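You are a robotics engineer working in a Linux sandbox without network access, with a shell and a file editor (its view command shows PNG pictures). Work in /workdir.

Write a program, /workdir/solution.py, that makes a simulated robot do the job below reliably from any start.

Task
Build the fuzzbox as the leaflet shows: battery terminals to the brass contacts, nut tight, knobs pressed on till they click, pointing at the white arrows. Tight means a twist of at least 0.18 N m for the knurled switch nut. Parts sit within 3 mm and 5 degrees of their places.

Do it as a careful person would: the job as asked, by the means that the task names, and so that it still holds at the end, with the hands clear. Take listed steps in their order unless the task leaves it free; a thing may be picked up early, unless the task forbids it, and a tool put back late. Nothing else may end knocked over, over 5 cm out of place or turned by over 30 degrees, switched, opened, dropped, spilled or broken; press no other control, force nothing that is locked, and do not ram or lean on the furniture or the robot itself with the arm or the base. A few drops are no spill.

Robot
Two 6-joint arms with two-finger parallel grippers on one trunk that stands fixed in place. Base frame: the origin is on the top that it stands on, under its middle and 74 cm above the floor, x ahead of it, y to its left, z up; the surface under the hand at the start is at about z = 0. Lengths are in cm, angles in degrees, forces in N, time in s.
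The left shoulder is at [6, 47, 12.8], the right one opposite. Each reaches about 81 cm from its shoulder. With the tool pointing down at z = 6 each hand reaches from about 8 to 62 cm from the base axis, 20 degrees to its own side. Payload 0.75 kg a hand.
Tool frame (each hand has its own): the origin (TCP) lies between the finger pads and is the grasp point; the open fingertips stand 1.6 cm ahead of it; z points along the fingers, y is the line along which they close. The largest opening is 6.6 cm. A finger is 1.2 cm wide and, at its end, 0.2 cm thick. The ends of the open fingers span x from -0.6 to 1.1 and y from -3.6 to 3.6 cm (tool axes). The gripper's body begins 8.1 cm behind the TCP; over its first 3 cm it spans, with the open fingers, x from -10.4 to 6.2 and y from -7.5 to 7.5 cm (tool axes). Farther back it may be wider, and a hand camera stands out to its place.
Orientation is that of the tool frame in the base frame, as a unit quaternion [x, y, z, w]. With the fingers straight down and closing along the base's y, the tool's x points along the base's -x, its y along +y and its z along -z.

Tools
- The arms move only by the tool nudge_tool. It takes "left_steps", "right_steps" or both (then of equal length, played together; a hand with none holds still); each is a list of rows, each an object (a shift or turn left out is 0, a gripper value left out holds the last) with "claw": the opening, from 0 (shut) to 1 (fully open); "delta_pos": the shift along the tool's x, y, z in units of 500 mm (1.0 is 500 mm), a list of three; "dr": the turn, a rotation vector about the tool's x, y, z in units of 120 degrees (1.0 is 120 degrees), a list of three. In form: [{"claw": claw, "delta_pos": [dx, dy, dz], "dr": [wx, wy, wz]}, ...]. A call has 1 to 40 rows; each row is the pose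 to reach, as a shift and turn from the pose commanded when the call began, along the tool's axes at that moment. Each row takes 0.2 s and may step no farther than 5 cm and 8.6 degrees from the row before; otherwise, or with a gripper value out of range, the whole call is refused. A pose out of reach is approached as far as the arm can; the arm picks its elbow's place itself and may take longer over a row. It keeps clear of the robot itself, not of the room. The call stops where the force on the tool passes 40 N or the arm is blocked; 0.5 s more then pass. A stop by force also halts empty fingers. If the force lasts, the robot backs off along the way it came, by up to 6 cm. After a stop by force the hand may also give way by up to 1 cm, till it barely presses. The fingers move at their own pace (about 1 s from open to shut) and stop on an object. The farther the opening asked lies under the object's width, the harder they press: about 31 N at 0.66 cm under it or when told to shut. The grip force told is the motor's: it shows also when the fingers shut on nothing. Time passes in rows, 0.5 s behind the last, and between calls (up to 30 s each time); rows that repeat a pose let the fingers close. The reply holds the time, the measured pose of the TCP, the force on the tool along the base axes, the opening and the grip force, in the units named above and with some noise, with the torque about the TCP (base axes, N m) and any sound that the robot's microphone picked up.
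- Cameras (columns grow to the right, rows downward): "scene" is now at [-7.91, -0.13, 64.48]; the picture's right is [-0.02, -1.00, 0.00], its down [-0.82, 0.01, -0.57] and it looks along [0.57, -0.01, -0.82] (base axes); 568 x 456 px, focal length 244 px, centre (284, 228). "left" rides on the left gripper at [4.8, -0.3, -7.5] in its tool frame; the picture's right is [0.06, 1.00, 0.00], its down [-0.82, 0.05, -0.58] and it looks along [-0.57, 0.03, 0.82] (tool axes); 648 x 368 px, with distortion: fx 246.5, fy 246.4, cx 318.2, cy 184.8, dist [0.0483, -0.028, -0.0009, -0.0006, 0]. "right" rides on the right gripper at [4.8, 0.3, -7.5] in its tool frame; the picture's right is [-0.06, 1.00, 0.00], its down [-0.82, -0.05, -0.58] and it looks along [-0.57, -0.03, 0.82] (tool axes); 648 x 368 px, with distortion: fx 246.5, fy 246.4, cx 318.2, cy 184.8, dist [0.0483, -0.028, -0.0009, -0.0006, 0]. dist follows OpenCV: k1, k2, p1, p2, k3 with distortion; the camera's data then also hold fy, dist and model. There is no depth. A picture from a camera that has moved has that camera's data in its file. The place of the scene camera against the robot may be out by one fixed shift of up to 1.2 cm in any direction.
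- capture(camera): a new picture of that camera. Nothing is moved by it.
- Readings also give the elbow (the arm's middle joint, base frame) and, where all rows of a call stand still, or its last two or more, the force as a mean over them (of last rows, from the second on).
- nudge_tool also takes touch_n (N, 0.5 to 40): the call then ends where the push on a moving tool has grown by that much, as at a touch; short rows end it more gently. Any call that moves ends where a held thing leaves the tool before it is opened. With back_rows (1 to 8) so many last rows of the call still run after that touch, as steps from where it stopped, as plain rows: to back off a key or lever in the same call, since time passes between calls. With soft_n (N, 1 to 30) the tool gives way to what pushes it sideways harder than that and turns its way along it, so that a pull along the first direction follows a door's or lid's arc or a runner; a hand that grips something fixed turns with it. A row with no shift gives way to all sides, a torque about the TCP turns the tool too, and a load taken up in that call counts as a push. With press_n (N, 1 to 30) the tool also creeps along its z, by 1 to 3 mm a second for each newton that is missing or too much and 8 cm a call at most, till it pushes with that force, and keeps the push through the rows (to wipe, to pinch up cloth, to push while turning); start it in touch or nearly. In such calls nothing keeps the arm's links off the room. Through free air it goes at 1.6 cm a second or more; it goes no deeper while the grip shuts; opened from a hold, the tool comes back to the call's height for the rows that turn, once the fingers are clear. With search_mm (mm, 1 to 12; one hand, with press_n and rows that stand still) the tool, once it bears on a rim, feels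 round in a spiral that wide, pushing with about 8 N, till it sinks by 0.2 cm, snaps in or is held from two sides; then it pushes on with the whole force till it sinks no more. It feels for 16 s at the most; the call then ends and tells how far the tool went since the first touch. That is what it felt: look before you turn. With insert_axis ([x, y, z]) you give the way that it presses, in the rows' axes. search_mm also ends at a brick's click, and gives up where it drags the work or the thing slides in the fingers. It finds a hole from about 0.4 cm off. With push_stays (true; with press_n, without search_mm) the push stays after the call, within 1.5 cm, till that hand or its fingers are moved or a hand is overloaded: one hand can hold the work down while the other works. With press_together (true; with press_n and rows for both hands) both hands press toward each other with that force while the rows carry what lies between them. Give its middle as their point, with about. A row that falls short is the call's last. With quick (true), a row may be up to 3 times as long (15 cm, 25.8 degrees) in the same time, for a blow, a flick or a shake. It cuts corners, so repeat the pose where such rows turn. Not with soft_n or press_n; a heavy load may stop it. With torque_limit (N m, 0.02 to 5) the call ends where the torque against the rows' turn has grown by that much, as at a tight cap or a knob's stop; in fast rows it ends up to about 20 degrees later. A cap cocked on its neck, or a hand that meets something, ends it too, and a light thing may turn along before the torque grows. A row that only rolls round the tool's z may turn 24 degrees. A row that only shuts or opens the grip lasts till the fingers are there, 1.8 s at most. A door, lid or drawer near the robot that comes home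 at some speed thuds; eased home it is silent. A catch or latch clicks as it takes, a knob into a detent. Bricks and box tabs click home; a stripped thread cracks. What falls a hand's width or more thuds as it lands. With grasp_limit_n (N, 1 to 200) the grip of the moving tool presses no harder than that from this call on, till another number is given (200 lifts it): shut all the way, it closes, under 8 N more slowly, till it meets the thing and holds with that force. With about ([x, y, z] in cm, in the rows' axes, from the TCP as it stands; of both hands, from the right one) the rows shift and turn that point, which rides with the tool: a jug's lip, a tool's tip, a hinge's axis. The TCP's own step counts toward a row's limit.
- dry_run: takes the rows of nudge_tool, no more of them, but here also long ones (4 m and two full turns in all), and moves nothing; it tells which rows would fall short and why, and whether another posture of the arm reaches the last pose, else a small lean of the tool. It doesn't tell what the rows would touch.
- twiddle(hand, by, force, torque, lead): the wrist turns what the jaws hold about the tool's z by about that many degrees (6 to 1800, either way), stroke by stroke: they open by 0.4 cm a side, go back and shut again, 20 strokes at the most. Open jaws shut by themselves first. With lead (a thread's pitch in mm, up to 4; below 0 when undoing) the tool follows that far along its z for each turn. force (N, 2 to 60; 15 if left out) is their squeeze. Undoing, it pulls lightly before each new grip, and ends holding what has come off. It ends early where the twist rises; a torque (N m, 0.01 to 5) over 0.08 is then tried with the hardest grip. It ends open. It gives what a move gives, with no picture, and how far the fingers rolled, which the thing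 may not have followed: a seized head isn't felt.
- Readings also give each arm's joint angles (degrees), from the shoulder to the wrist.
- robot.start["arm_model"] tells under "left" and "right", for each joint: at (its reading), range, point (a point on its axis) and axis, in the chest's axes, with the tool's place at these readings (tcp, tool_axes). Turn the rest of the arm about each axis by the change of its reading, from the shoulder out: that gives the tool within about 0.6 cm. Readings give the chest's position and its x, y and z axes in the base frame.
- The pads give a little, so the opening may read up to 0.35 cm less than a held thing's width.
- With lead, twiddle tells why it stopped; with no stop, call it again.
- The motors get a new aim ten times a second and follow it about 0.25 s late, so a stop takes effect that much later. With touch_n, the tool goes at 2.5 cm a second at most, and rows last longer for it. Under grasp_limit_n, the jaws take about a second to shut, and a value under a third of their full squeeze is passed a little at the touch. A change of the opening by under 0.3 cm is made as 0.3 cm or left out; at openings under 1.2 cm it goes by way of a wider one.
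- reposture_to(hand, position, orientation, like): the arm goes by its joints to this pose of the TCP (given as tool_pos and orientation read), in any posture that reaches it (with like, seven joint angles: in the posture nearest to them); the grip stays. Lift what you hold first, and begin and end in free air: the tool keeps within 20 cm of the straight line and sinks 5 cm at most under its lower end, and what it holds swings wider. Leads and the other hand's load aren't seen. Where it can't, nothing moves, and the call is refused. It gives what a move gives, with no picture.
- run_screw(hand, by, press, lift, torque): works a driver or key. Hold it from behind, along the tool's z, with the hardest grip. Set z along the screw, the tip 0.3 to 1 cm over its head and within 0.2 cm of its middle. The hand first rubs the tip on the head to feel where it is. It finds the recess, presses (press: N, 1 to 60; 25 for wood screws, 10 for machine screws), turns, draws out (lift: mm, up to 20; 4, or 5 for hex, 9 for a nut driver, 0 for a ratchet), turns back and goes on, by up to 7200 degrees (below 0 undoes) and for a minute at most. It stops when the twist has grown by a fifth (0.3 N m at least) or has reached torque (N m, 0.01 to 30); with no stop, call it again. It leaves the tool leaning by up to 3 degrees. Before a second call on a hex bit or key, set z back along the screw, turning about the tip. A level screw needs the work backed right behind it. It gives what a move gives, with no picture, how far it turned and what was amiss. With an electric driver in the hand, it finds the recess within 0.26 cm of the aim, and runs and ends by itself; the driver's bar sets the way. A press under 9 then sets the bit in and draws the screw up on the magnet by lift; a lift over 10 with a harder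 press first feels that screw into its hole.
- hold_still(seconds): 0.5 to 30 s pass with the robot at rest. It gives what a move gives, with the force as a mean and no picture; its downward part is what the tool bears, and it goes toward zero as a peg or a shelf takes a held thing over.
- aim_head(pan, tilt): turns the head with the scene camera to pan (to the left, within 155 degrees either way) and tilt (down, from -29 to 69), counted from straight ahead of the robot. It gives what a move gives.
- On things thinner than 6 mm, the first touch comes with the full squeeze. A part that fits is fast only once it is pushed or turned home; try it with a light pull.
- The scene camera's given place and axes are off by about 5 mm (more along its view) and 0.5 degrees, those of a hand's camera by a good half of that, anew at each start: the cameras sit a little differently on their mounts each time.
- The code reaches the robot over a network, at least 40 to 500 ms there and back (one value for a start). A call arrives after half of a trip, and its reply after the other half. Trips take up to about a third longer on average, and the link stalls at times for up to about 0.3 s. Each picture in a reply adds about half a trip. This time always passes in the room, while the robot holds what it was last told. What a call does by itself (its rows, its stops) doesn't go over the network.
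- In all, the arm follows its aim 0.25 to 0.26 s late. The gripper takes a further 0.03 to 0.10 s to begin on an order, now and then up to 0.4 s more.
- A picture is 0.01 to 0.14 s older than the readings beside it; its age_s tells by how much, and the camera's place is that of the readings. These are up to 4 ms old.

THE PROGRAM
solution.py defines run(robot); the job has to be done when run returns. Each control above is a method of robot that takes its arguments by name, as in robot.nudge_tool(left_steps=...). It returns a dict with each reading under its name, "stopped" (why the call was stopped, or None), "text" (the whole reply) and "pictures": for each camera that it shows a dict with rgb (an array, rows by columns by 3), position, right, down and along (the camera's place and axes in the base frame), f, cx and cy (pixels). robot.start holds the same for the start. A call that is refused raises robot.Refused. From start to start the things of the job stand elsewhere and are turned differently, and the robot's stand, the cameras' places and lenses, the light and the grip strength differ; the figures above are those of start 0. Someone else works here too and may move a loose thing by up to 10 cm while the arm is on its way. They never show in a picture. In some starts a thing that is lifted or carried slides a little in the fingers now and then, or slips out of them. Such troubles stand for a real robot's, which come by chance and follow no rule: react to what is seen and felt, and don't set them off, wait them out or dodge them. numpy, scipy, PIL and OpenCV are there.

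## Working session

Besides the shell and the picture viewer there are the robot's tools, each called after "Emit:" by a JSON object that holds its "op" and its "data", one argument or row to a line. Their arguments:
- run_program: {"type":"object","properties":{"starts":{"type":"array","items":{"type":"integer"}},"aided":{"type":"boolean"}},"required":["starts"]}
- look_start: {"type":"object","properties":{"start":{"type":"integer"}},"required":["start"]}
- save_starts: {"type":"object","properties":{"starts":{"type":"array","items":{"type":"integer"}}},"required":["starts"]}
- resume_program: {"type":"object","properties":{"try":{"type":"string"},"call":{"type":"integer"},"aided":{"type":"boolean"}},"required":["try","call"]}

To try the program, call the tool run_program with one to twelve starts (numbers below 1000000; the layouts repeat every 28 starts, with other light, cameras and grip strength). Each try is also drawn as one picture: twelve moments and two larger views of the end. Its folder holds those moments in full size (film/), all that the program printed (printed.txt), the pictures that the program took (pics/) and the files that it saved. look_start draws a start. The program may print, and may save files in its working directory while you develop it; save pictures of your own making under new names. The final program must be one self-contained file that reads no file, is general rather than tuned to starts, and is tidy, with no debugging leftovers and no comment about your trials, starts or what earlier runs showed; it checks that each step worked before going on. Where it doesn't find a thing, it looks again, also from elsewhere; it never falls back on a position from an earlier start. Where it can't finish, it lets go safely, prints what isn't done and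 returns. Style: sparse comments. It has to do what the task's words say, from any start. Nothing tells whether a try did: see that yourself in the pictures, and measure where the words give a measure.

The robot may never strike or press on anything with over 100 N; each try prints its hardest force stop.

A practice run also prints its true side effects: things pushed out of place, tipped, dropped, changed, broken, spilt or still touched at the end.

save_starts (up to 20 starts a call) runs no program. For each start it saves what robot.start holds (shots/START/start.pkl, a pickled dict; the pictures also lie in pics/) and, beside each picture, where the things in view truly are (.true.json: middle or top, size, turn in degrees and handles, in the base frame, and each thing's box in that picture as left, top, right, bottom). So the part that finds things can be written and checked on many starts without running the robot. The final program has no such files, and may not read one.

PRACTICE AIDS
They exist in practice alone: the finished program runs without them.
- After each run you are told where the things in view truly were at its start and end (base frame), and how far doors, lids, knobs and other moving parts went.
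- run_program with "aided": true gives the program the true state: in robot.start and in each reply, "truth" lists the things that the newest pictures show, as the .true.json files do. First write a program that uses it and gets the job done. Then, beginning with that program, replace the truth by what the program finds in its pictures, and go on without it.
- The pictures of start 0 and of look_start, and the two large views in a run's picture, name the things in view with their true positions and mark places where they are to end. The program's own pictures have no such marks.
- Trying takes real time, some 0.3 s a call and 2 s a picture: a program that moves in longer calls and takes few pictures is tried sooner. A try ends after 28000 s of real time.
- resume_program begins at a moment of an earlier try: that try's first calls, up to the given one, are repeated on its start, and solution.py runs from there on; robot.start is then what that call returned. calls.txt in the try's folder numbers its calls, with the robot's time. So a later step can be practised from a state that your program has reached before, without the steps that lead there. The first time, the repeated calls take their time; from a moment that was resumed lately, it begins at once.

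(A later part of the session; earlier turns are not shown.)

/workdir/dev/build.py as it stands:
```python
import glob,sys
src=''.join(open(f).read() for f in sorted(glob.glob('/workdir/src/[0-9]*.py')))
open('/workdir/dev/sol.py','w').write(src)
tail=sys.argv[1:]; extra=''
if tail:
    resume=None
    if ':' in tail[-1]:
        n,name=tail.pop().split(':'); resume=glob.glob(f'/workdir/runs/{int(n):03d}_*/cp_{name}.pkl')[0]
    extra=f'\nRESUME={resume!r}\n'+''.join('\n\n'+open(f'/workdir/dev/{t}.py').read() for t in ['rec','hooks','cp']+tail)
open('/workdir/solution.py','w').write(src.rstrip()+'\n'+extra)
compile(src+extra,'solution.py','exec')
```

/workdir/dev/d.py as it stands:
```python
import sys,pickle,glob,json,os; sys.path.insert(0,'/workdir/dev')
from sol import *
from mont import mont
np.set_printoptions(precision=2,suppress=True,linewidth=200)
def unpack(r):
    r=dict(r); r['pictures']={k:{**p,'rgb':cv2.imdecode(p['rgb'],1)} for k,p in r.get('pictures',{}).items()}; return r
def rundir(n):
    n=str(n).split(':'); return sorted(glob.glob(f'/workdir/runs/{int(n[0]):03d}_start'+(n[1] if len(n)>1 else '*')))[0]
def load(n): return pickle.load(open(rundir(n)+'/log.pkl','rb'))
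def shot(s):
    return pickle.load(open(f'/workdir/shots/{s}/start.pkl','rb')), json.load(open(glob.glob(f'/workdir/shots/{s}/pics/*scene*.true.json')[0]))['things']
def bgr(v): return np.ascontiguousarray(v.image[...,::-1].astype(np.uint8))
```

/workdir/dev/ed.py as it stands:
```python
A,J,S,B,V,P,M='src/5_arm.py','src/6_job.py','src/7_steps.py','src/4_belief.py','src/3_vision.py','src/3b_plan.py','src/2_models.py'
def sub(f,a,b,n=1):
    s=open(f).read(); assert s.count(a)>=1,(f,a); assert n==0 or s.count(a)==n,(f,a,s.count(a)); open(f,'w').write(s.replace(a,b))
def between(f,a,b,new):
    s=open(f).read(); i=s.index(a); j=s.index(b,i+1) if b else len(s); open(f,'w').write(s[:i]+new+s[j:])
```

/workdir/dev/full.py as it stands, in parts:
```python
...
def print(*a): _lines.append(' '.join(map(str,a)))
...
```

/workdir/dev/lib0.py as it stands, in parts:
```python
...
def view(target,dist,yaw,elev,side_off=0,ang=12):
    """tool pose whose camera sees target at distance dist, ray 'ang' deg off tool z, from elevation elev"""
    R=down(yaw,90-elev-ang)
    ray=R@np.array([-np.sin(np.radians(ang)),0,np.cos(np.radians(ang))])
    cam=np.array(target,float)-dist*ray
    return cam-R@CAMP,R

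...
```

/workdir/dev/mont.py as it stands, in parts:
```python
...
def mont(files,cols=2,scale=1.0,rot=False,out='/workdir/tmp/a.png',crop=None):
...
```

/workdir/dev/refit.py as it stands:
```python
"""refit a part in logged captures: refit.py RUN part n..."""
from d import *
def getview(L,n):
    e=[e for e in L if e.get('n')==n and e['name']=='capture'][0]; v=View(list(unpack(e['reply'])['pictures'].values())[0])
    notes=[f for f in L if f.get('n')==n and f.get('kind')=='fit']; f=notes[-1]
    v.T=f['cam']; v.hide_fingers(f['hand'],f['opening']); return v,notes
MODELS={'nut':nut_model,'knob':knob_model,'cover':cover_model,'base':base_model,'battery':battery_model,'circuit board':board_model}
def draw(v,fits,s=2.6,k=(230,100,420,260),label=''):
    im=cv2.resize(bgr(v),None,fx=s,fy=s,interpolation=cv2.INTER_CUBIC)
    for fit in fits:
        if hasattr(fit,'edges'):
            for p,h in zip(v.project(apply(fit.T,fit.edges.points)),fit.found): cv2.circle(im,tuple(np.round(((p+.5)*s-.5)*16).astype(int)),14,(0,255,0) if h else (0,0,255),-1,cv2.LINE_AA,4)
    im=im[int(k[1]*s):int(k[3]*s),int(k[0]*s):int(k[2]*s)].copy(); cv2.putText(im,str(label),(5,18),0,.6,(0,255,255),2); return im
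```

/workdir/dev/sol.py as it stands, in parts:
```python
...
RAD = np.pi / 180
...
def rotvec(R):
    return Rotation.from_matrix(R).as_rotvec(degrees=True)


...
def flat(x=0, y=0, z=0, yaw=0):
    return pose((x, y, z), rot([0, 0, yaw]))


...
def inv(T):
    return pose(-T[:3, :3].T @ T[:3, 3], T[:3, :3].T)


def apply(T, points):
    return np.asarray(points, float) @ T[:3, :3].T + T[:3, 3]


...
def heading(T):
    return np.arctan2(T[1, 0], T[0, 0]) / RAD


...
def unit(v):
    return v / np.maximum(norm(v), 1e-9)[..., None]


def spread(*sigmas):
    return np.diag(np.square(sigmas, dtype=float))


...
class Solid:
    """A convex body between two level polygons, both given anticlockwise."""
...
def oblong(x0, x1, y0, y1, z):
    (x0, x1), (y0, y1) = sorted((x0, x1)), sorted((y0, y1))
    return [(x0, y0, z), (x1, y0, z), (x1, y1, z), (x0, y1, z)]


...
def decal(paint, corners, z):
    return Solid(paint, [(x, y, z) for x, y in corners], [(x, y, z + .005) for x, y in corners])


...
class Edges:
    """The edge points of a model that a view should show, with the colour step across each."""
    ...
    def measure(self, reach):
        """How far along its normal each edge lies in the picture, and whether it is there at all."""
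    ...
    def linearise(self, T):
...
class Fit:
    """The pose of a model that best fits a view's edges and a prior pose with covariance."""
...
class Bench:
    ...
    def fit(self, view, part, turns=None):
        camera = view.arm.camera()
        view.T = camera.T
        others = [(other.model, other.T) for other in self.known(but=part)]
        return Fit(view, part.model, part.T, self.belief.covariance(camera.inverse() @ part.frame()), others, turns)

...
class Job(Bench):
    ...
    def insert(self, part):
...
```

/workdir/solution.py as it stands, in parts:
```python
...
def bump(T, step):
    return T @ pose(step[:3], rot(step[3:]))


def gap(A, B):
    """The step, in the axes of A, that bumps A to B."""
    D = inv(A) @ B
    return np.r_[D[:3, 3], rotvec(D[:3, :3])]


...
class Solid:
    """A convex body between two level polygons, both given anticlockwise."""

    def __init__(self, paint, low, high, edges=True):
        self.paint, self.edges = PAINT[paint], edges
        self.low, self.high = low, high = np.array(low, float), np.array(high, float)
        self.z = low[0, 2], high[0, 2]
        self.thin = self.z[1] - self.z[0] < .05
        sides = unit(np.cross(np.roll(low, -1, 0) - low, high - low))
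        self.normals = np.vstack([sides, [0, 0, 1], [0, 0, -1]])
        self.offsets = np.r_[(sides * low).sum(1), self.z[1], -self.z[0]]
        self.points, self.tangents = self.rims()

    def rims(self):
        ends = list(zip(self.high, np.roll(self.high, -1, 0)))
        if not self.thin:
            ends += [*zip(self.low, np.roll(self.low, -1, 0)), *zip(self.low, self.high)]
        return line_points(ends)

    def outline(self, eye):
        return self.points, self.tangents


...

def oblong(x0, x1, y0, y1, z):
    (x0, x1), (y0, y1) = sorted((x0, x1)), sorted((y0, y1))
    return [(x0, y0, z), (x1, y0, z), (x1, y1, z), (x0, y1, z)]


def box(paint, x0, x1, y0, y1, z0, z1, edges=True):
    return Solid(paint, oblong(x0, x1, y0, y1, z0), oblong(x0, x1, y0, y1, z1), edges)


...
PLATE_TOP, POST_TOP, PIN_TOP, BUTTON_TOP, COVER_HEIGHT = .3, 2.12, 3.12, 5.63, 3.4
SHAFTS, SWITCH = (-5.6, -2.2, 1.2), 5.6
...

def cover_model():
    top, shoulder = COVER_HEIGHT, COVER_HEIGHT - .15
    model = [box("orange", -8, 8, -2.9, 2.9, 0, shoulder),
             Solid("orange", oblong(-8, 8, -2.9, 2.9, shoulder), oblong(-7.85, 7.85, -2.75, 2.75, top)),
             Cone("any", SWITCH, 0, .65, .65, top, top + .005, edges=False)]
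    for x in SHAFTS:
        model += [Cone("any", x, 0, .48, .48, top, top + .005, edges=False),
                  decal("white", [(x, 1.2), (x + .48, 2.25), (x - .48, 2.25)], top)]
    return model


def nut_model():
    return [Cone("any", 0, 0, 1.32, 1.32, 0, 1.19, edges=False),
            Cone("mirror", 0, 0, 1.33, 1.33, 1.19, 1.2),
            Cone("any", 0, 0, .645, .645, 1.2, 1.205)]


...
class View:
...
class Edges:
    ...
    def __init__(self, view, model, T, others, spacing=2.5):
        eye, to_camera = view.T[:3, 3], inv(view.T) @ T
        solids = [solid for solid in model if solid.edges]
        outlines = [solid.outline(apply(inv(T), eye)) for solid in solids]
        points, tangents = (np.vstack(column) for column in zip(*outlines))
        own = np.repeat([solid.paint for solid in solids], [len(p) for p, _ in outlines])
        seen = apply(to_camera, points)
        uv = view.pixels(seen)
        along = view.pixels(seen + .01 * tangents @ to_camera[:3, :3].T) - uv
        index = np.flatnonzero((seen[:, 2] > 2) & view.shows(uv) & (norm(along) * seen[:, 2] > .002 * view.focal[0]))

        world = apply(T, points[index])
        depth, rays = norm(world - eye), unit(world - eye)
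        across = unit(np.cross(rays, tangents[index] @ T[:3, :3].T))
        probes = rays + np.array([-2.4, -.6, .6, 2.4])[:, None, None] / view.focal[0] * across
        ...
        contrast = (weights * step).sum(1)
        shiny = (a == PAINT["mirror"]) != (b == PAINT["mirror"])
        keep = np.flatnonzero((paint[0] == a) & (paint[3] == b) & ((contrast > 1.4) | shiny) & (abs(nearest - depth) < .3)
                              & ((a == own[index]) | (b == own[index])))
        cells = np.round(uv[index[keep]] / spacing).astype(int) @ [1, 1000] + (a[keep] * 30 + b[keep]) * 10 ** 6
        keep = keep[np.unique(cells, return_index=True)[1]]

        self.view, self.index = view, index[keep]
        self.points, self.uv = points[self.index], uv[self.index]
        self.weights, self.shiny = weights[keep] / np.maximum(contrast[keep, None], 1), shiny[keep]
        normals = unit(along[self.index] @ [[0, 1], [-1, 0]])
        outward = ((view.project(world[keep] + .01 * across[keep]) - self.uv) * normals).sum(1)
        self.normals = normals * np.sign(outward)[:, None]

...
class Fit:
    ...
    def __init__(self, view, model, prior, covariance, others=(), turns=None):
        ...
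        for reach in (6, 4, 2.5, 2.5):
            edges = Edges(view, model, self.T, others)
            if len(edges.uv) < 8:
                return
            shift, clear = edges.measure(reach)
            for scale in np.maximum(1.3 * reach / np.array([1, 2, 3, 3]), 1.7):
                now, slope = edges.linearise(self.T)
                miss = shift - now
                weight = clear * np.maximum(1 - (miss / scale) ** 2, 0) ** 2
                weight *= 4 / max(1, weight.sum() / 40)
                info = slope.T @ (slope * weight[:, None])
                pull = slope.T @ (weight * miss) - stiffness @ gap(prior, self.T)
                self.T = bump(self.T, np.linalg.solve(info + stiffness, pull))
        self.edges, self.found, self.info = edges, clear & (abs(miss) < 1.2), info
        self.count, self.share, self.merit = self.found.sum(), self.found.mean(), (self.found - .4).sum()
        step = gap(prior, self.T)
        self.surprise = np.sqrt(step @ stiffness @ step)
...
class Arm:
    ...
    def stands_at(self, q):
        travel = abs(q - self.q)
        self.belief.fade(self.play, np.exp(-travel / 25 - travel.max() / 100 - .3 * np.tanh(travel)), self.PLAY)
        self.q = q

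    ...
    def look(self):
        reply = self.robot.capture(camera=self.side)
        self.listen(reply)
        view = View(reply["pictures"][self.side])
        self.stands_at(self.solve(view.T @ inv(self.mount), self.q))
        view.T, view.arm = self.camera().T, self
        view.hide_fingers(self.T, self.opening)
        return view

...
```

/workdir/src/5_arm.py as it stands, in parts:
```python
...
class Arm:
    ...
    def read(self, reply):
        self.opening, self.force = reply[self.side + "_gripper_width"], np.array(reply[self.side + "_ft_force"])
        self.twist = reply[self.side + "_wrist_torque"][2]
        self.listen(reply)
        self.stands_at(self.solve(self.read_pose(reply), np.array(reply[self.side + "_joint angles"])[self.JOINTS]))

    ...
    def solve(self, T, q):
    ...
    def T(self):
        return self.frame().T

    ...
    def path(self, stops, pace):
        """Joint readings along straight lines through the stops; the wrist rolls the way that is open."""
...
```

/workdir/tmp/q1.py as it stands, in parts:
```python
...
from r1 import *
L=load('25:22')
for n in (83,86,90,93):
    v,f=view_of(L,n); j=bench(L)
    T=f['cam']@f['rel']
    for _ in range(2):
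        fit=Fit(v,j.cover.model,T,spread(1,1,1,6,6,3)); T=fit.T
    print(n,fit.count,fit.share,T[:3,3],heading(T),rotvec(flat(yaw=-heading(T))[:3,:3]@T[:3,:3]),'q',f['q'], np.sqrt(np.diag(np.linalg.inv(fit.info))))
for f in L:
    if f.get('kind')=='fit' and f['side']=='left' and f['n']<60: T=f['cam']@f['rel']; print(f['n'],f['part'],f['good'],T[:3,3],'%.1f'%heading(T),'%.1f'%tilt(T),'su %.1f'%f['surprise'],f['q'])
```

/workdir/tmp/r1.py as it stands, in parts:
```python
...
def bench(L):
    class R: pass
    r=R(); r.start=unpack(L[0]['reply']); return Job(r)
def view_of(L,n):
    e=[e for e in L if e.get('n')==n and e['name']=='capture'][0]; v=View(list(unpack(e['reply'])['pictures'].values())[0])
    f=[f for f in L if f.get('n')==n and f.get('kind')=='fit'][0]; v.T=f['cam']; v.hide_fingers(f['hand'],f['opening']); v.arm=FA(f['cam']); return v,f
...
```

View /workdir/tmp/a.png

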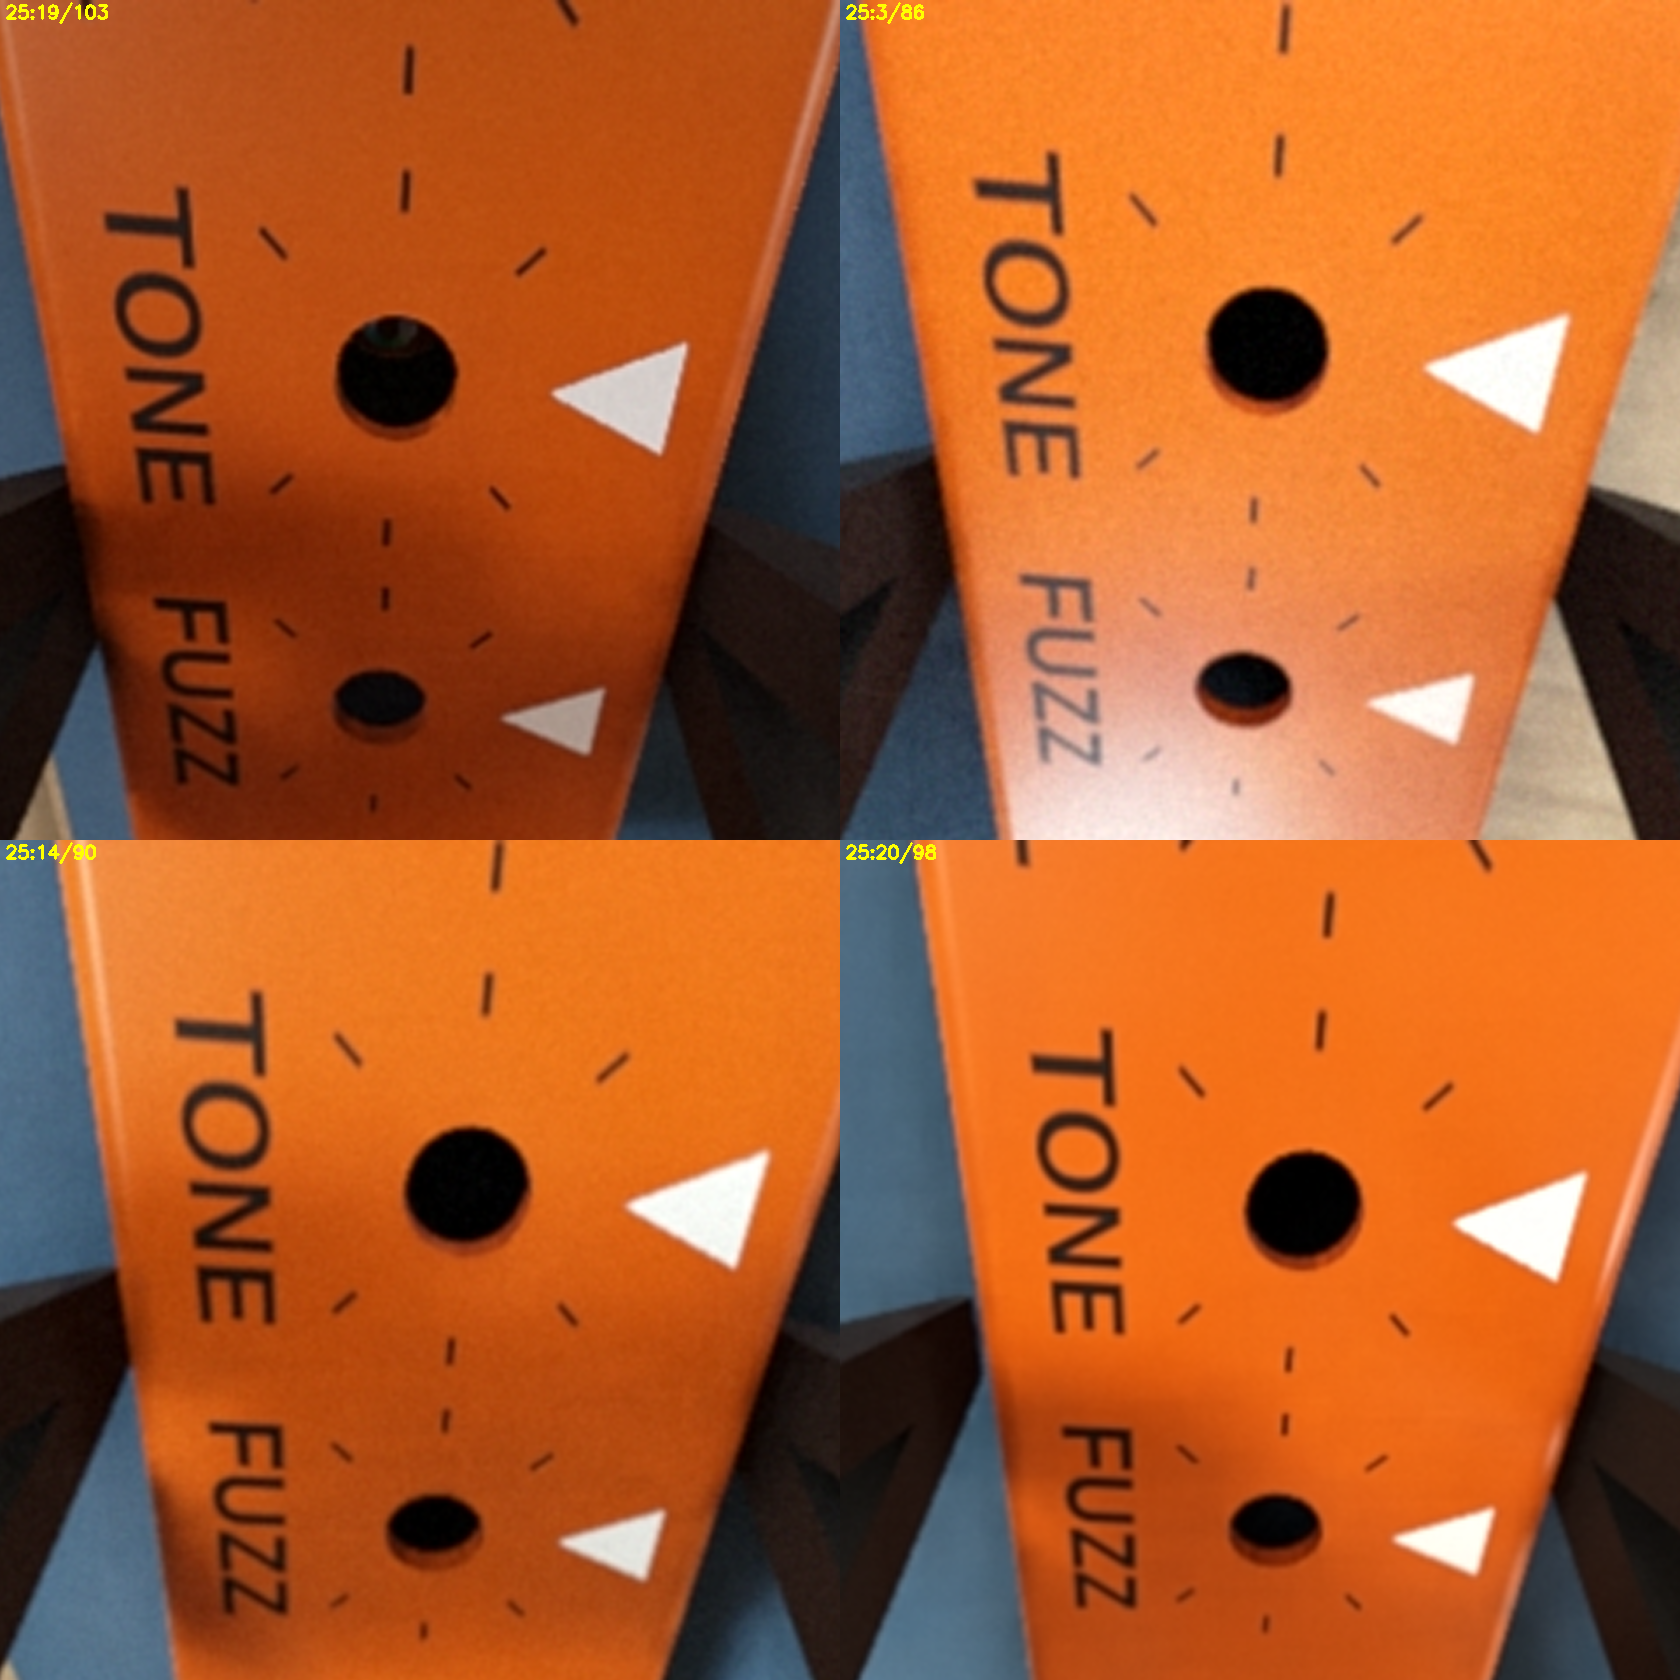

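```bash
cd /workdir; cat > tmp/q4.py <<'E'
import sys; sys.path.insert(0,'/workdir/tmp')
from r1 import *
class Hole(Cone):
    def outline(self, eye):
        near = unit(self.points[:, :2] - self.axis) @ unit(eye[:2] - self.axis) > -.2
        return self.points[near], self.tangents[near]
def build(p):
    top=3.4; r=p['r']; W=p['W']; Lh=p['L']
    ring=lambda a: oblong(-Lh+r*(1-np.cos(a*RAD)),Lh-r*(1-np.cos(a*RAD)),-W+r*(1-np.cos(a*RAD)),W-r*(1-np.cos(a*RAD)),top-r*(1-np.sin(a*RAD)))
    m=[Solid('orange',oblong(-Lh,Lh,-W,W,0),ring(0)),Solid('orange',ring(0),ring(35)),Solid('orange',ring(35),ring(90)),Hole('mat',p['sx'],0,p['sr'],p['sr'],top,top+.005)]
    for x in (p['x0'],p['x1'],p['x2']):
        m+=[Hole('mat',x,0,p['hr'],p['hr'],top,top+.005),decal('white',[(x,p['y0']),(x+p['w'],p['y1']),(x-p['w'],p['y1'])],top)]
    return m
par=dict(r=.25,W=2.9,L=8.,sx=5.6,sr=.65,hr=.48,x0=-5.6,x1=-2.2,x2=1.2,y0=1.2,y1=2.25,w=.48)
obs=[]
for run in ('25:3','25:14','25:15','25:17','25:18','25:19','25:20','25:21','25:24','25:26','25:27','24:0','24:1','24:2','24:6','24:7','24:8'):
    L=load(run); k=0
    for f in L:
        if f.get('kind')=='fit' and f['part']=='cover' and f['good'] and f['parent']!='base' and k<6:
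            v,_=view_of(L,f['n']); obs.append(dict(v=v,T=f['cam']@f['rel'],id=f"{run}/{f['n']}")); k+=1
print(len(obs))
free=['r','sx','sr','hr','x0','x1','x2','y0','y1','w']; cov=spread(.2,.2,.2,1,1,1)
for it in range(5):
    m=build(par); pert=[build({**par,k:par[k]+1e-4}) for k in free]; H=np.eye(len(free))/.3**2; b=np.zeros(len(free)); sh=[]
    for o in obs:
        v=o['v']; fit=Fit(v,m,o['T'],cov*.25,turns=[0]); o['T']=fit.T; o['fit']=fit; sh.append(fit.share)
        E=Edges(v,m,fit.T,()); shift,clear=E.measure(3); _,J=E.linearise(fit.T); eye=apply(inv(fit.T),v.T[:3,3])
        pts=lambda m: np.vstack([s.outline(eye)[0] for s in m if s.edges]); P0=pts(m); G=[]
        for q in pert:
            P1=pts(q); G.append(((P1[E.index]-P0[E.index])*J[:,:3]).sum(1)/1e-4 if len(P1)==len(P0) else np.zeros(len(J)))
        G=np.array(G).T; w=clear*np.maximum(1-(shift/(3.5 if it<3 else 2))**2,0)**2
        A=J.T@(J*w[:,None])+np.linalg.inv(cov); B=J.T@(G*w[:,None]); g=J.T@(w*shift)
        H+=G.T@(G*w[:,None])-B.T@np.linalg.solve(A,B); b+=G.T@(w*shift)-B.T@np.linalg.solve(A,g)
    d=np.linalg.solve(H,b)
    for k,x in zip(free,d): par[k]+=float(np.clip(x,-.1,.1))
    print(it,'%.3f'%np.mean(sh),' '.join(f'{k}={par[k]:.3f}' for k in free))
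E
time python3 tmp/q4.py
```

```text
102
0 0.852 r=0.199 sx=5.602 sr=0.614 hr=0.490 x0=-5.700 x1=-2.281 x2=1.165 y0=1.217 y1=2.290 w=0.481
1 0.873 r=0.179 sx=5.587 sr=0.593 hr=0.494 x0=-5.725 x1=-2.297 x2=1.158 y0=1.223 y1=2.297 w=0.483
2 0.875 r=0.171 sx=5.580 sr=0.585 hr=0.495 x0=-5.732 x1=-2.302 x2=1.156 y0=1.225 y1=2.300 w=0.483
3 0.875 r=0.171 sx=5.582 sr=0.588 hr=0.496 x0=-5.733 x1=-2.302 x2=1.156 y0=1.225 y1=2.299 w=0.483
4 0.874 r=0.171 sx=5.583 sr=0.589 hr=0.497 x0=-5.733 x1=-2.302 x2=1.156 y0=1.225 y1=2.300 w=0.483
real	0m24.296s
user	0m28.845s
sys	0m0.595s
```

```bash
cd /workdir; sed -i "s/^free=\[.*\]; cov/free=['r','W','L','sx','sr','hr','x1','y0','y1','w']; cov/" tmp/q4.py; cat >> tmp/q4.py <<'E'
from refit import draw
os_=sorted(obs,key=lambda o:o['fit'].share)
mont([draw(o['v'],[o['fit']],2,(180,0,460,330),o['id']) for o in os_[:3]+os_[48:51]],3)
E
time python3 tmp/q4.py
```

```text
102
0 0.852 r=0.150 W=2.852 L=7.921 sx=5.586 sr=0.603 hr=0.485 x1=-2.213 y0=1.205 y1=2.268 w=0.477
1 0.872 r=0.122 W=2.842 L=7.897 sx=5.566 sr=0.585 hr=0.488 x1=-2.212 y0=1.207 y1=2.267 w=0.476
2 0.878 r=0.108 W=2.837 L=7.885 sx=5.556 sr=0.577 hr=0.488 x1=-2.212 y0=1.208 y1=2.268 w=0.476
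3 0.880 r=0.106 W=2.837 L=7.887 sx=5.554 sr=0.577 hr=0.490 x1=-2.212 y0=1.209 y1=2.268 w=0.476
4 0.879 r=0.106 W=2.837 L=7.887 sx=5.554 sr=0.578 hr=0.490 x1=-2.211 y0=1.209 y1=2.268 w=0.476
real	0m27.415s
user	0m31.146s
sys	0m0.554s
```

View /workdir/tmp/a.png

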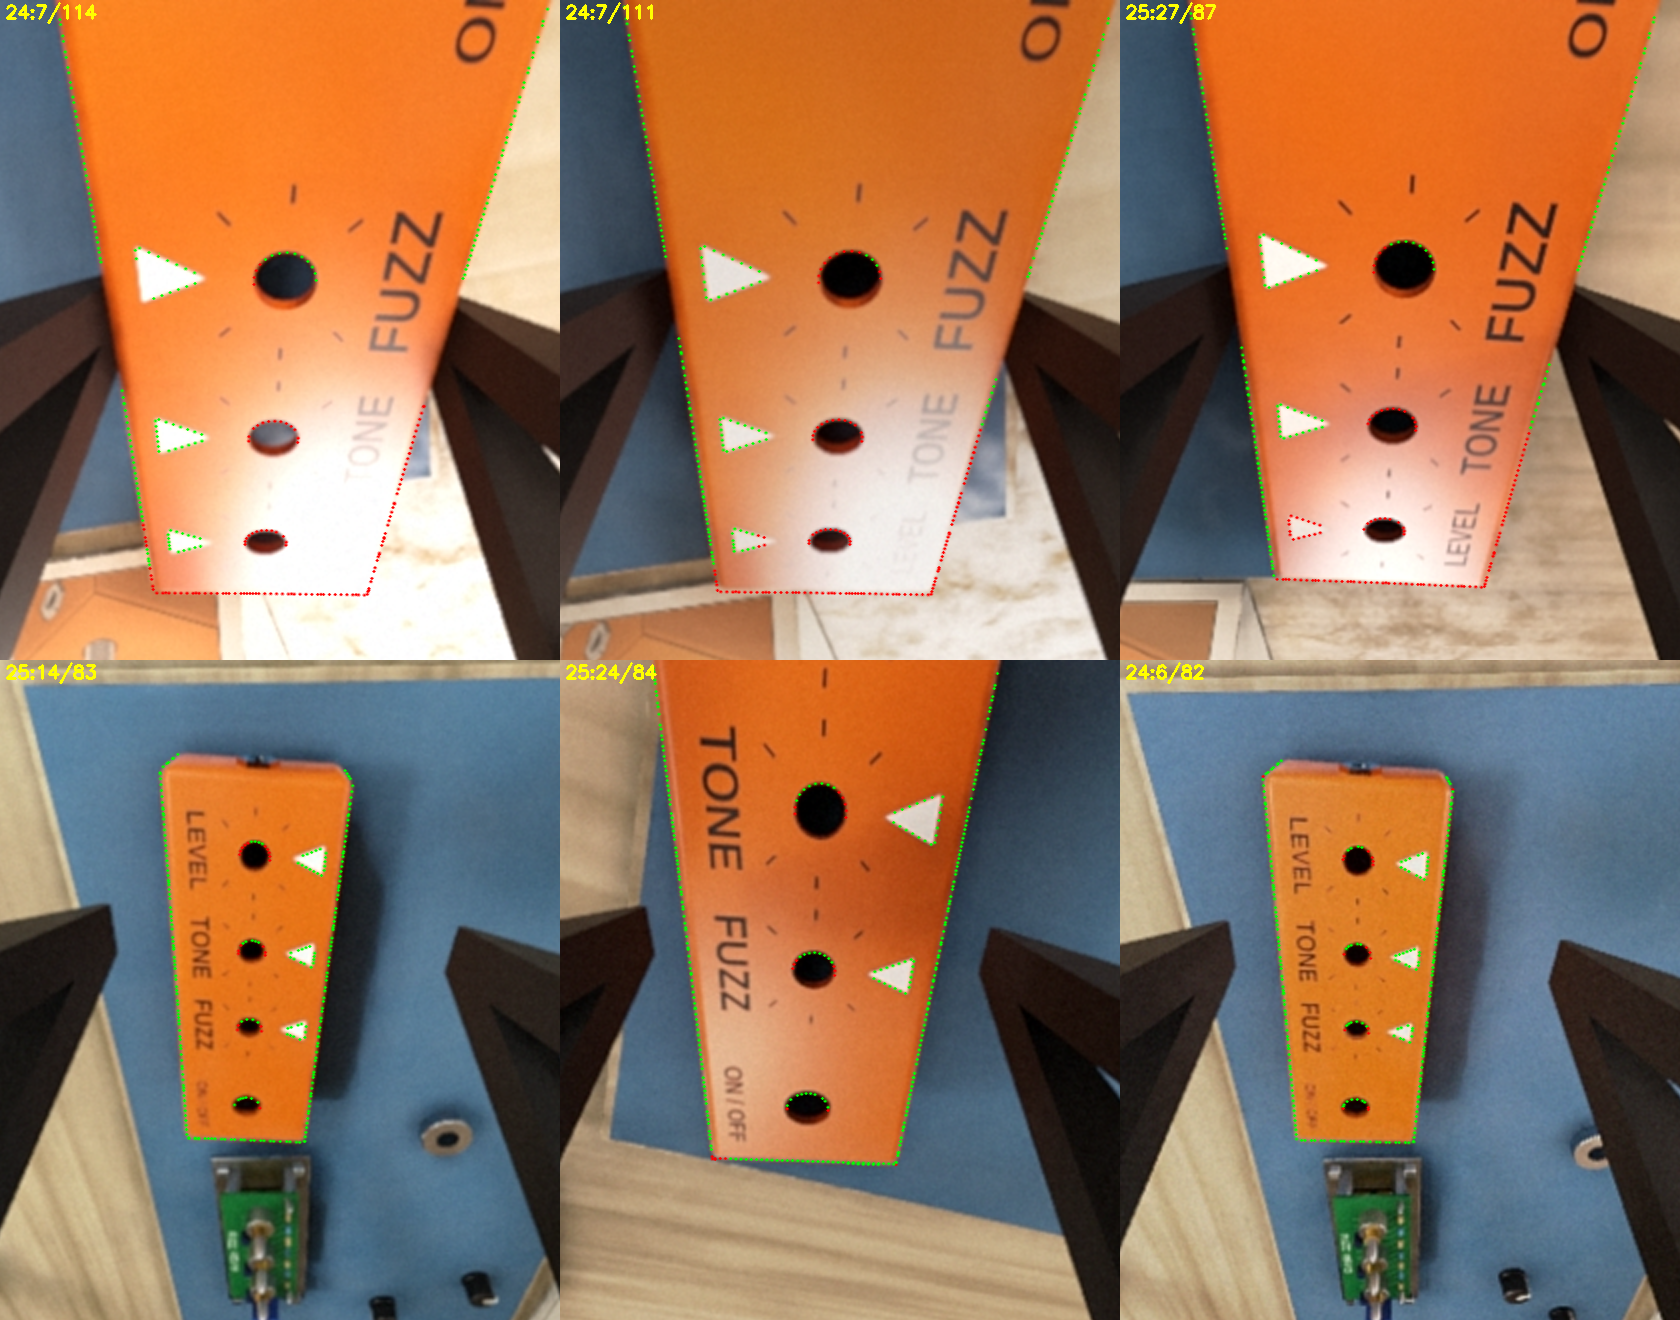

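```bash
cd /workdir; python3 - <<'E'
import re
s=open('tmp/q4.py').read()
s=s.replace("m=[Solid('orange',oblong(-Lh,Lh,-W,W,0),ring(0)),Solid('orange',ring(0),ring(35)),Solid('orange',ring(35),ring(90)),","m=[Solid('orange',oblong(-Lh,Lh,-W,W,0),ring(0)),Solid('orange',ring(0),ring(90)),")
s=s.replace("Hole('mat'","Hole('mirror'").replace("r=.25,W=2.9,L=8.","r=.15,W=2.86,L=7.93").replace("free=['r','W','L','sx','sr','hr','x1','y0'","free=['r','W','L','sr','hr','y0'").replace("> -.2","> -.05")
s=s.replace("os_=sorted","""L=load('25:22')
for n in (83,86,90,93):
    v,f=view_of(L,n); T=f['cam']@f['rel']
    for _ in range(2):
        fit=Fit(v,build(par),T,spread(1,1,1,6,6,3)); T=fit.T
    print(n,fit.count,fit.share,T[:3,3],heading(T),rotvec(flat(yaw=-heading(T))[:3,:3]@T[:3,:3]))
    if n<90: obs.append(dict(v=v,fit=fit,id=n))
os_=sorted""").replace("os_[:3]+os_[48:51]","os_[:3]+obs[-2:]+os_[48:49]")
open('tmp/q4.py','w').write(s)
E
time python3 tmp/q4.py
```

```text
102
0 0.907 r=0.193 W=2.865 L=7.955 sr=0.638 hr=0.490 y0=1.203 y1=2.263 w=0.475
1 0.916 r=0.222 W=2.874 L=7.982 sr=0.638 hr=0.492 y0=1.206 y1=2.262 w=0.475
2 0.916 r=0.242 W=2.881 L=8.006 sr=0.637 hr=0.492 y0=1.206 y1=2.262 w=0.475
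3 0.915 r=0.287 W=2.897 L=8.060 sr=0.637 hr=0.492 y0=1.205 y1=2.262 w=0.475
4 0.915 r=0.303 W=2.903 L=8.077 sr=0.637 hr=0.492 y0=1.205 y1=2.262 w=0.475
83 224 0.9180327868852459 [28.82 30.81  0.54] 99.92710109679572 [ 0.24  2.02 -0.  ]
86 253 0.8694158075601375 [28.93 31.39  0.78] 99.11551647916528 [ 2.05 -1.48  0.03]
90 223 0.9291666666666667 [28.89 30.8   0.64] 99.89003295573634 [ 0.2   1.95 -0.  ]
93 255 0.8854166666666666 [28.97 31.36  0.83] 99.09467335406265 [ 2.11 -1.49  0.03]
real	0m26.311s
user	0m25.819s
sys	0m0.783s
```

View /workdir/tmp/a.png

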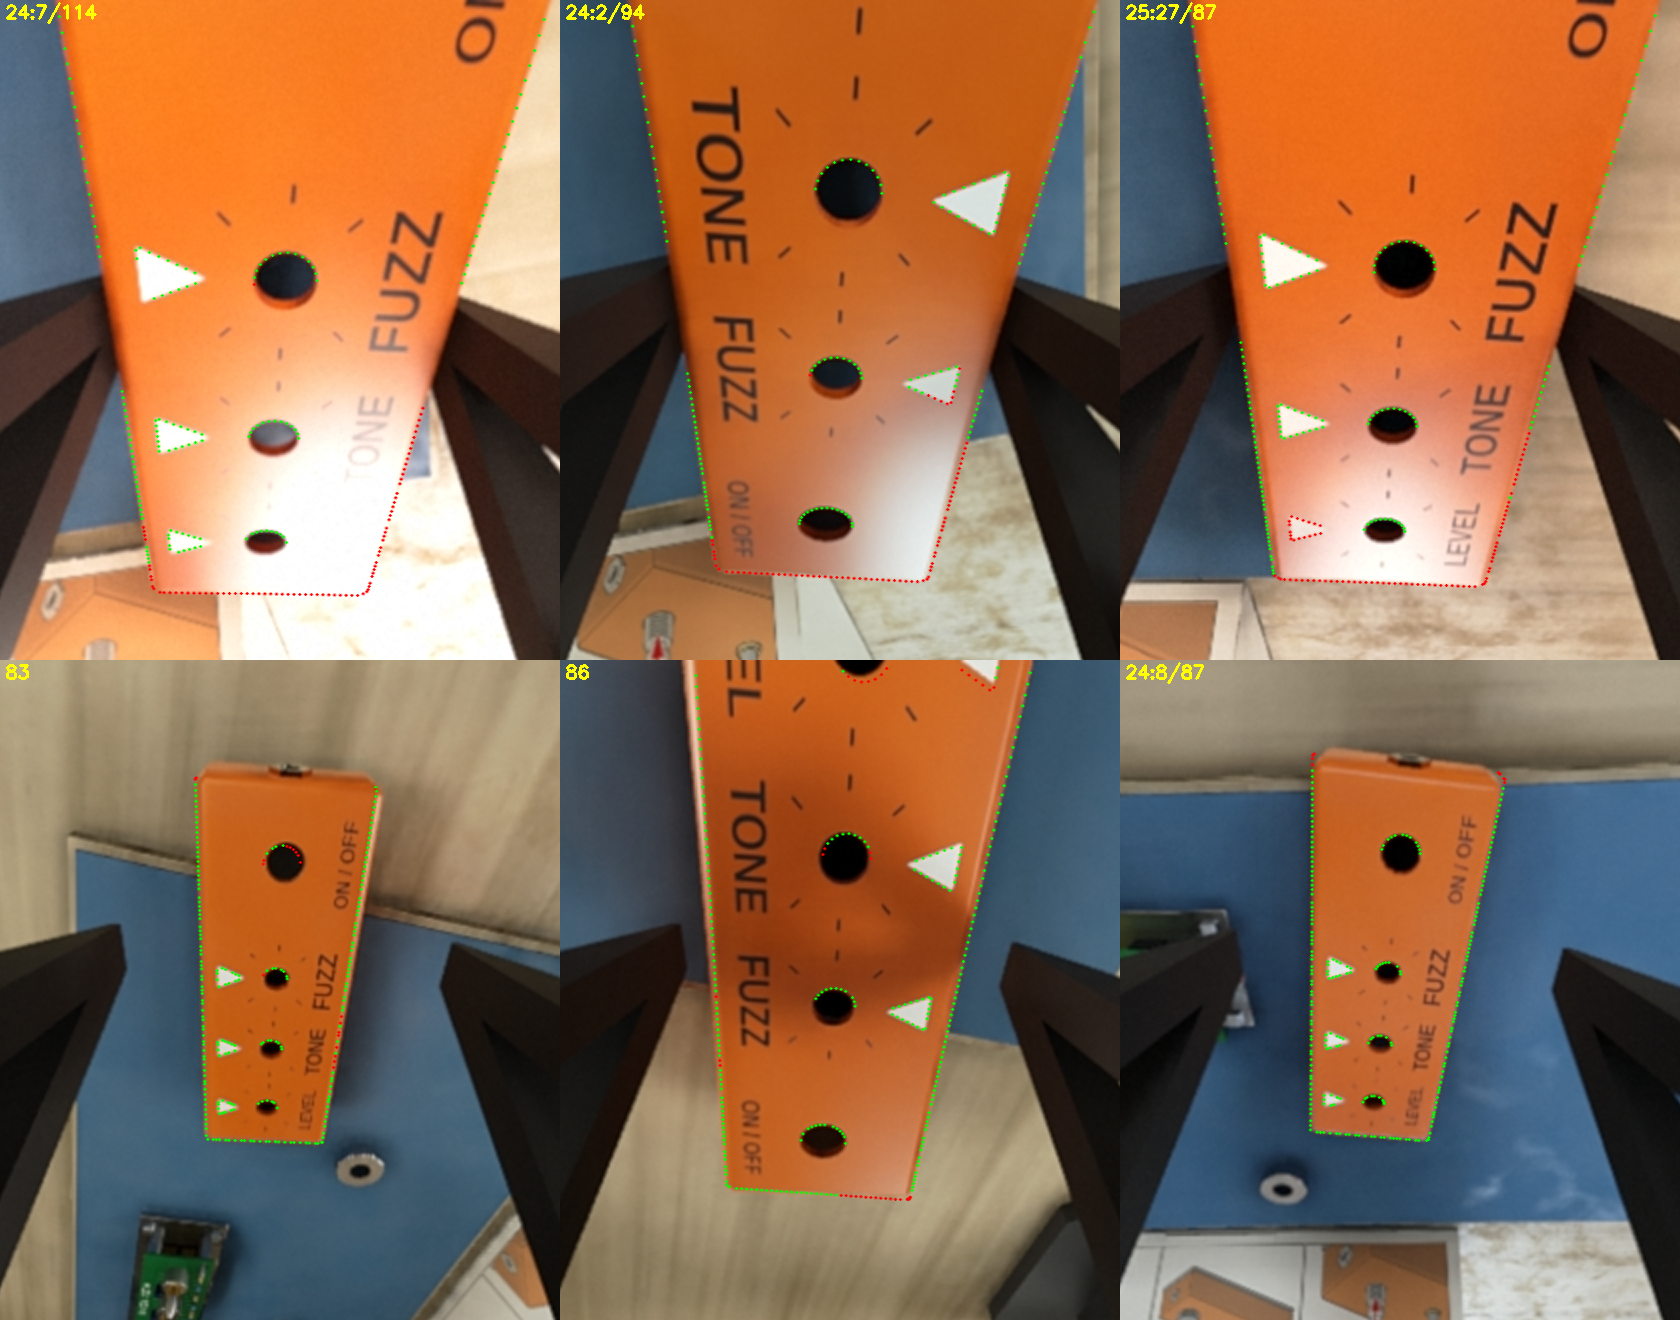

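```bash
cd /workdir; cp -r src tmp/src_run25; cat > tmp/e2.py <<'E'
import sys; sys.path.insert(0,'dev')
from ed import *
sub(M,'''    """A convex body between two level polygons, both given anticlockwise."""''','''    """A convex body between two level polygons, both given anticlockwise; edges: how far they count in a fit."""''')
sub(M,'''def oblong(''','''class Hole(Cone):
    """A hole in a level face, of which only the near rim shows sharply."""

    def __init__(self, x, radius, z):
        super().__init__("mirror", x, 0, radius, radius, z, z + .005)

    def outline(self, eye):
        near = (self.points[:, :2] - self.axis) @ (eye[:2] - self.axis) > 0
        return self.points[near], self.tangents[near]


def oblong(''')
between(M,'def cover_model','def nut_model','''def cover_model():
    top, shoulder = COVER_HEIGHT, COVER_HEIGHT - .21
    model = [box("orange", -7.97, 7.97, -2.87, 2.87, 0, shoulder, edges=.2),
             Solid("orange", oblong(-7.97, 7.97, -2.87, 2.87, shoulder), oblong(-7.76, 7.76, -2.66, 2.66, top), edges=.2),
             Hole(SWITCH, .64, top)]
    for x in SHAFTS:
        model += [Hole(x, .49, top), decal("white", [(x, 1.205), (x + .475, 2.262), (x - .475, 2.262)], top)]
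    return model


''')
sub(V,'''        own = np.repeat([solid.paint for solid in solids], [len(p) for p, _ in outlines])
''','''        own, trust = np.repeat([(solid.paint, solid.edges) for solid in solids], [len(p) for p, _ in outlines], 0).T
''')
sub(V,"self.points, self.uv = points[self.index], uv[self.index]","self.points, self.uv, self.trust = points[self.index], uv[self.index], trust[self.index]")
sub(V,"weight = clear * np.maximum(","weight = edges.trust * clear * np.maximum(")
sub(A,'''        view = View(reply["pictures"][self.side])
        self.stands_at(self.solve(view.T @ inv(self.mount), self.q))
''','''        view = View(reply["pictures"][self.side])
''')
E
python3 tmp/e2.py; python3 dev/build.py full; cat > tmp/q5.py <<'E'
import sys; sys.path.insert(0,'/workdir/tmp')
from r1 import *
import importlib.util
sp=importlib.util.spec_from_file_location('old','/workdir/runs/025_start3/solution.py'); old=importlib.util.module_from_spec(sp); sp.loader.exec_module(old)
np.set_printoptions(precision=2)
def variant(w):
    m=cover_model(); m[0].edges=m[1].edges=w; return m
V={'old':(old.Fit,old.cover_model()),'w1':(Fit,variant(1)),'w.4':(Fit,variant(.4)),'w.2':(Fit,variant(.2)),'w.1':(Fit,variant(.1))}
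R={k:dict(lying=[],held=[],mounted=[],sh=[]) for k in V}
for run in ['25:%d'%s for s in (22,3,14,15,17,18,19,20,21,24,26,27)]+['24:%d'%s for s in (0,1,2,6,7,8,9,10,11)]:
    L=load(run); fs=[f for f in L if f.get('kind')=='fit' and f['part']=='cover' and f['count']>50]
    lying=[f for f in fs if f['parent'] is None][:3]; held=[f for f in fs if f['parent'] in('left','right')][:3]
    mounted=list({f['n']:f for f in fs if f['parent']=='base'}.values())[1:40:4]
    for kind,ff in (('lying',lying),('held',held),('mounted',mounted)):
        H={k:[] for k in V}
        for f in ff:
            v,_=view_of(L,f['n']); T0=f['cam']@f['rel']
            j=bench(L); others=[(p.model,T) for p,T in zip(j.parts,f['all']) if T is not None and p is not j.cover]
            for k,(F,m) in V.items():
                fit=F(v,m,bump(T0,np.array([.1,-.05,.1,.5,.5,.3])),spread(.4,.4,.4,3,3,1),others); T=fit.T
                top=T@flat(z=3.4); e=np.r_[top[2,3],rotvec(flat(yaw=-heading(T))[:3,:3]@T[:3,:3])[:2]]
                R[k]['sh'].append(fit.share)
                if kind=='held': H[k].append(inv(v.T)@top)
                elif kind=='mounted': H[k].append(top)
                else: R[k][kind].append(e)
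                if run=='25:22' and kind=='lying': print(k,f['n'],T[:3,3],e,'%.2f'%fit.share)
        for k in V:
            R[k][kind]+=[gap(a,b) for a,b in zip(H[k],H[k][1:])]
for k in V:
    a=np.array(R[k]['lying']); print(k,'lying',a.mean(0),a.std(0),'held',np.std(R[k]['held'],0),'mounted',np.std(R[k]['mounted'],0),'share',np.percentile(R[k]['sh'],[1,5,50]))
E
time python3 tmp/q5.py
```

```text
old 83 [28.8  30.76  0.43] [3.82 0.8  2.13] 0.98
w1 83 [28.8  30.87  0.62] [4.02 0.28 1.81] 0.91
w.4 83 [28.81 30.87  0.62] [4.02 0.24 1.73] 0.92
w.2 83 [28.84 31.21  1.03] [ 4.43 -0.49 -0.03] 0.86
w.1 83 [28.85 31.19  1.01] [ 4.41 -0.6   0.11] 0.86
old 86 [29.03 31.44  0.66] [ 4.06 -0.69 -1.46] 0.83
w1 86 [28.93 31.38  0.81] [ 4.2   2.01 -1.43] 0.86
w.4 86 [28.92 31.37  0.81] [ 4.21  2.51 -1.46] 0.87
w.2 86 [28.92 31.36  0.83] [ 4.22  2.63 -1.39] 0.87
w.1 86 [29.09 31.24  1.02] [4.42 0.6  0.24] 0.89
old 90 [28.88 30.74  0.51] [3.91 0.4  2.06] 0.97
w1 90 [28.87 30.86  0.71] [4.11 0.27 1.8 ] 0.91
w.4 90 [28.86 30.86  0.73] [4.13 0.48 1.69] 0.94
w.2 90 [28.91 31.18  1.12] [ 4.52 -0.57 -0.07] 0.86
w.1 90 [28.91 31.17  1.1 ] [ 4.5  -0.61  0.03] 0.86
old lying [ 4.25 -0.31  0.14] [0.18 2.01 1.89] held [0.03 0.03 0.32 1.69 0.25 0.09] mounted [0.09 0.16 0.13 2.31 0.5  1.1 ] share [0.55 0.72 0.96]
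w1 lying [4.4  0.21 0.3 ] [0.16 1.28 1.79] held [0.02 0.01 0.32 0.32 0.16 0.07] mounted [0.09 0.17 0.07 0.87 0.35 1.11] share [0.68 0.79 0.98]
w.4 lying [4.4  0.18 0.33] [0.14 1.32 1.71] held [0.02 0.01 0.32 0.38 0.15 0.07] mounted [0.09 0.17 0.07 0.89 0.37 1.11] share [0.68 0.79 0.98]
w.2 lying [4.41 0.13 0.29] [0.11 1.5  1.65] held [0.02 0.01 0.32 0.43 0.15 0.07] mounted [0.09 0.17 0.07 0.91 0.37 1.11] share [0.68 0.78 0.98]
w.1 lying [4.41 0.03 0.32] [0.1  1.52 1.64] held [0.02 0.01 0.32 0.52 0.18 0.08] mounted [0.09 0.17 0.07 0.91 0.41 1.12] share [0.68 0.77 0.98]
real	5m2.695s
user	5m0.937s
sys	0m3.694s
```

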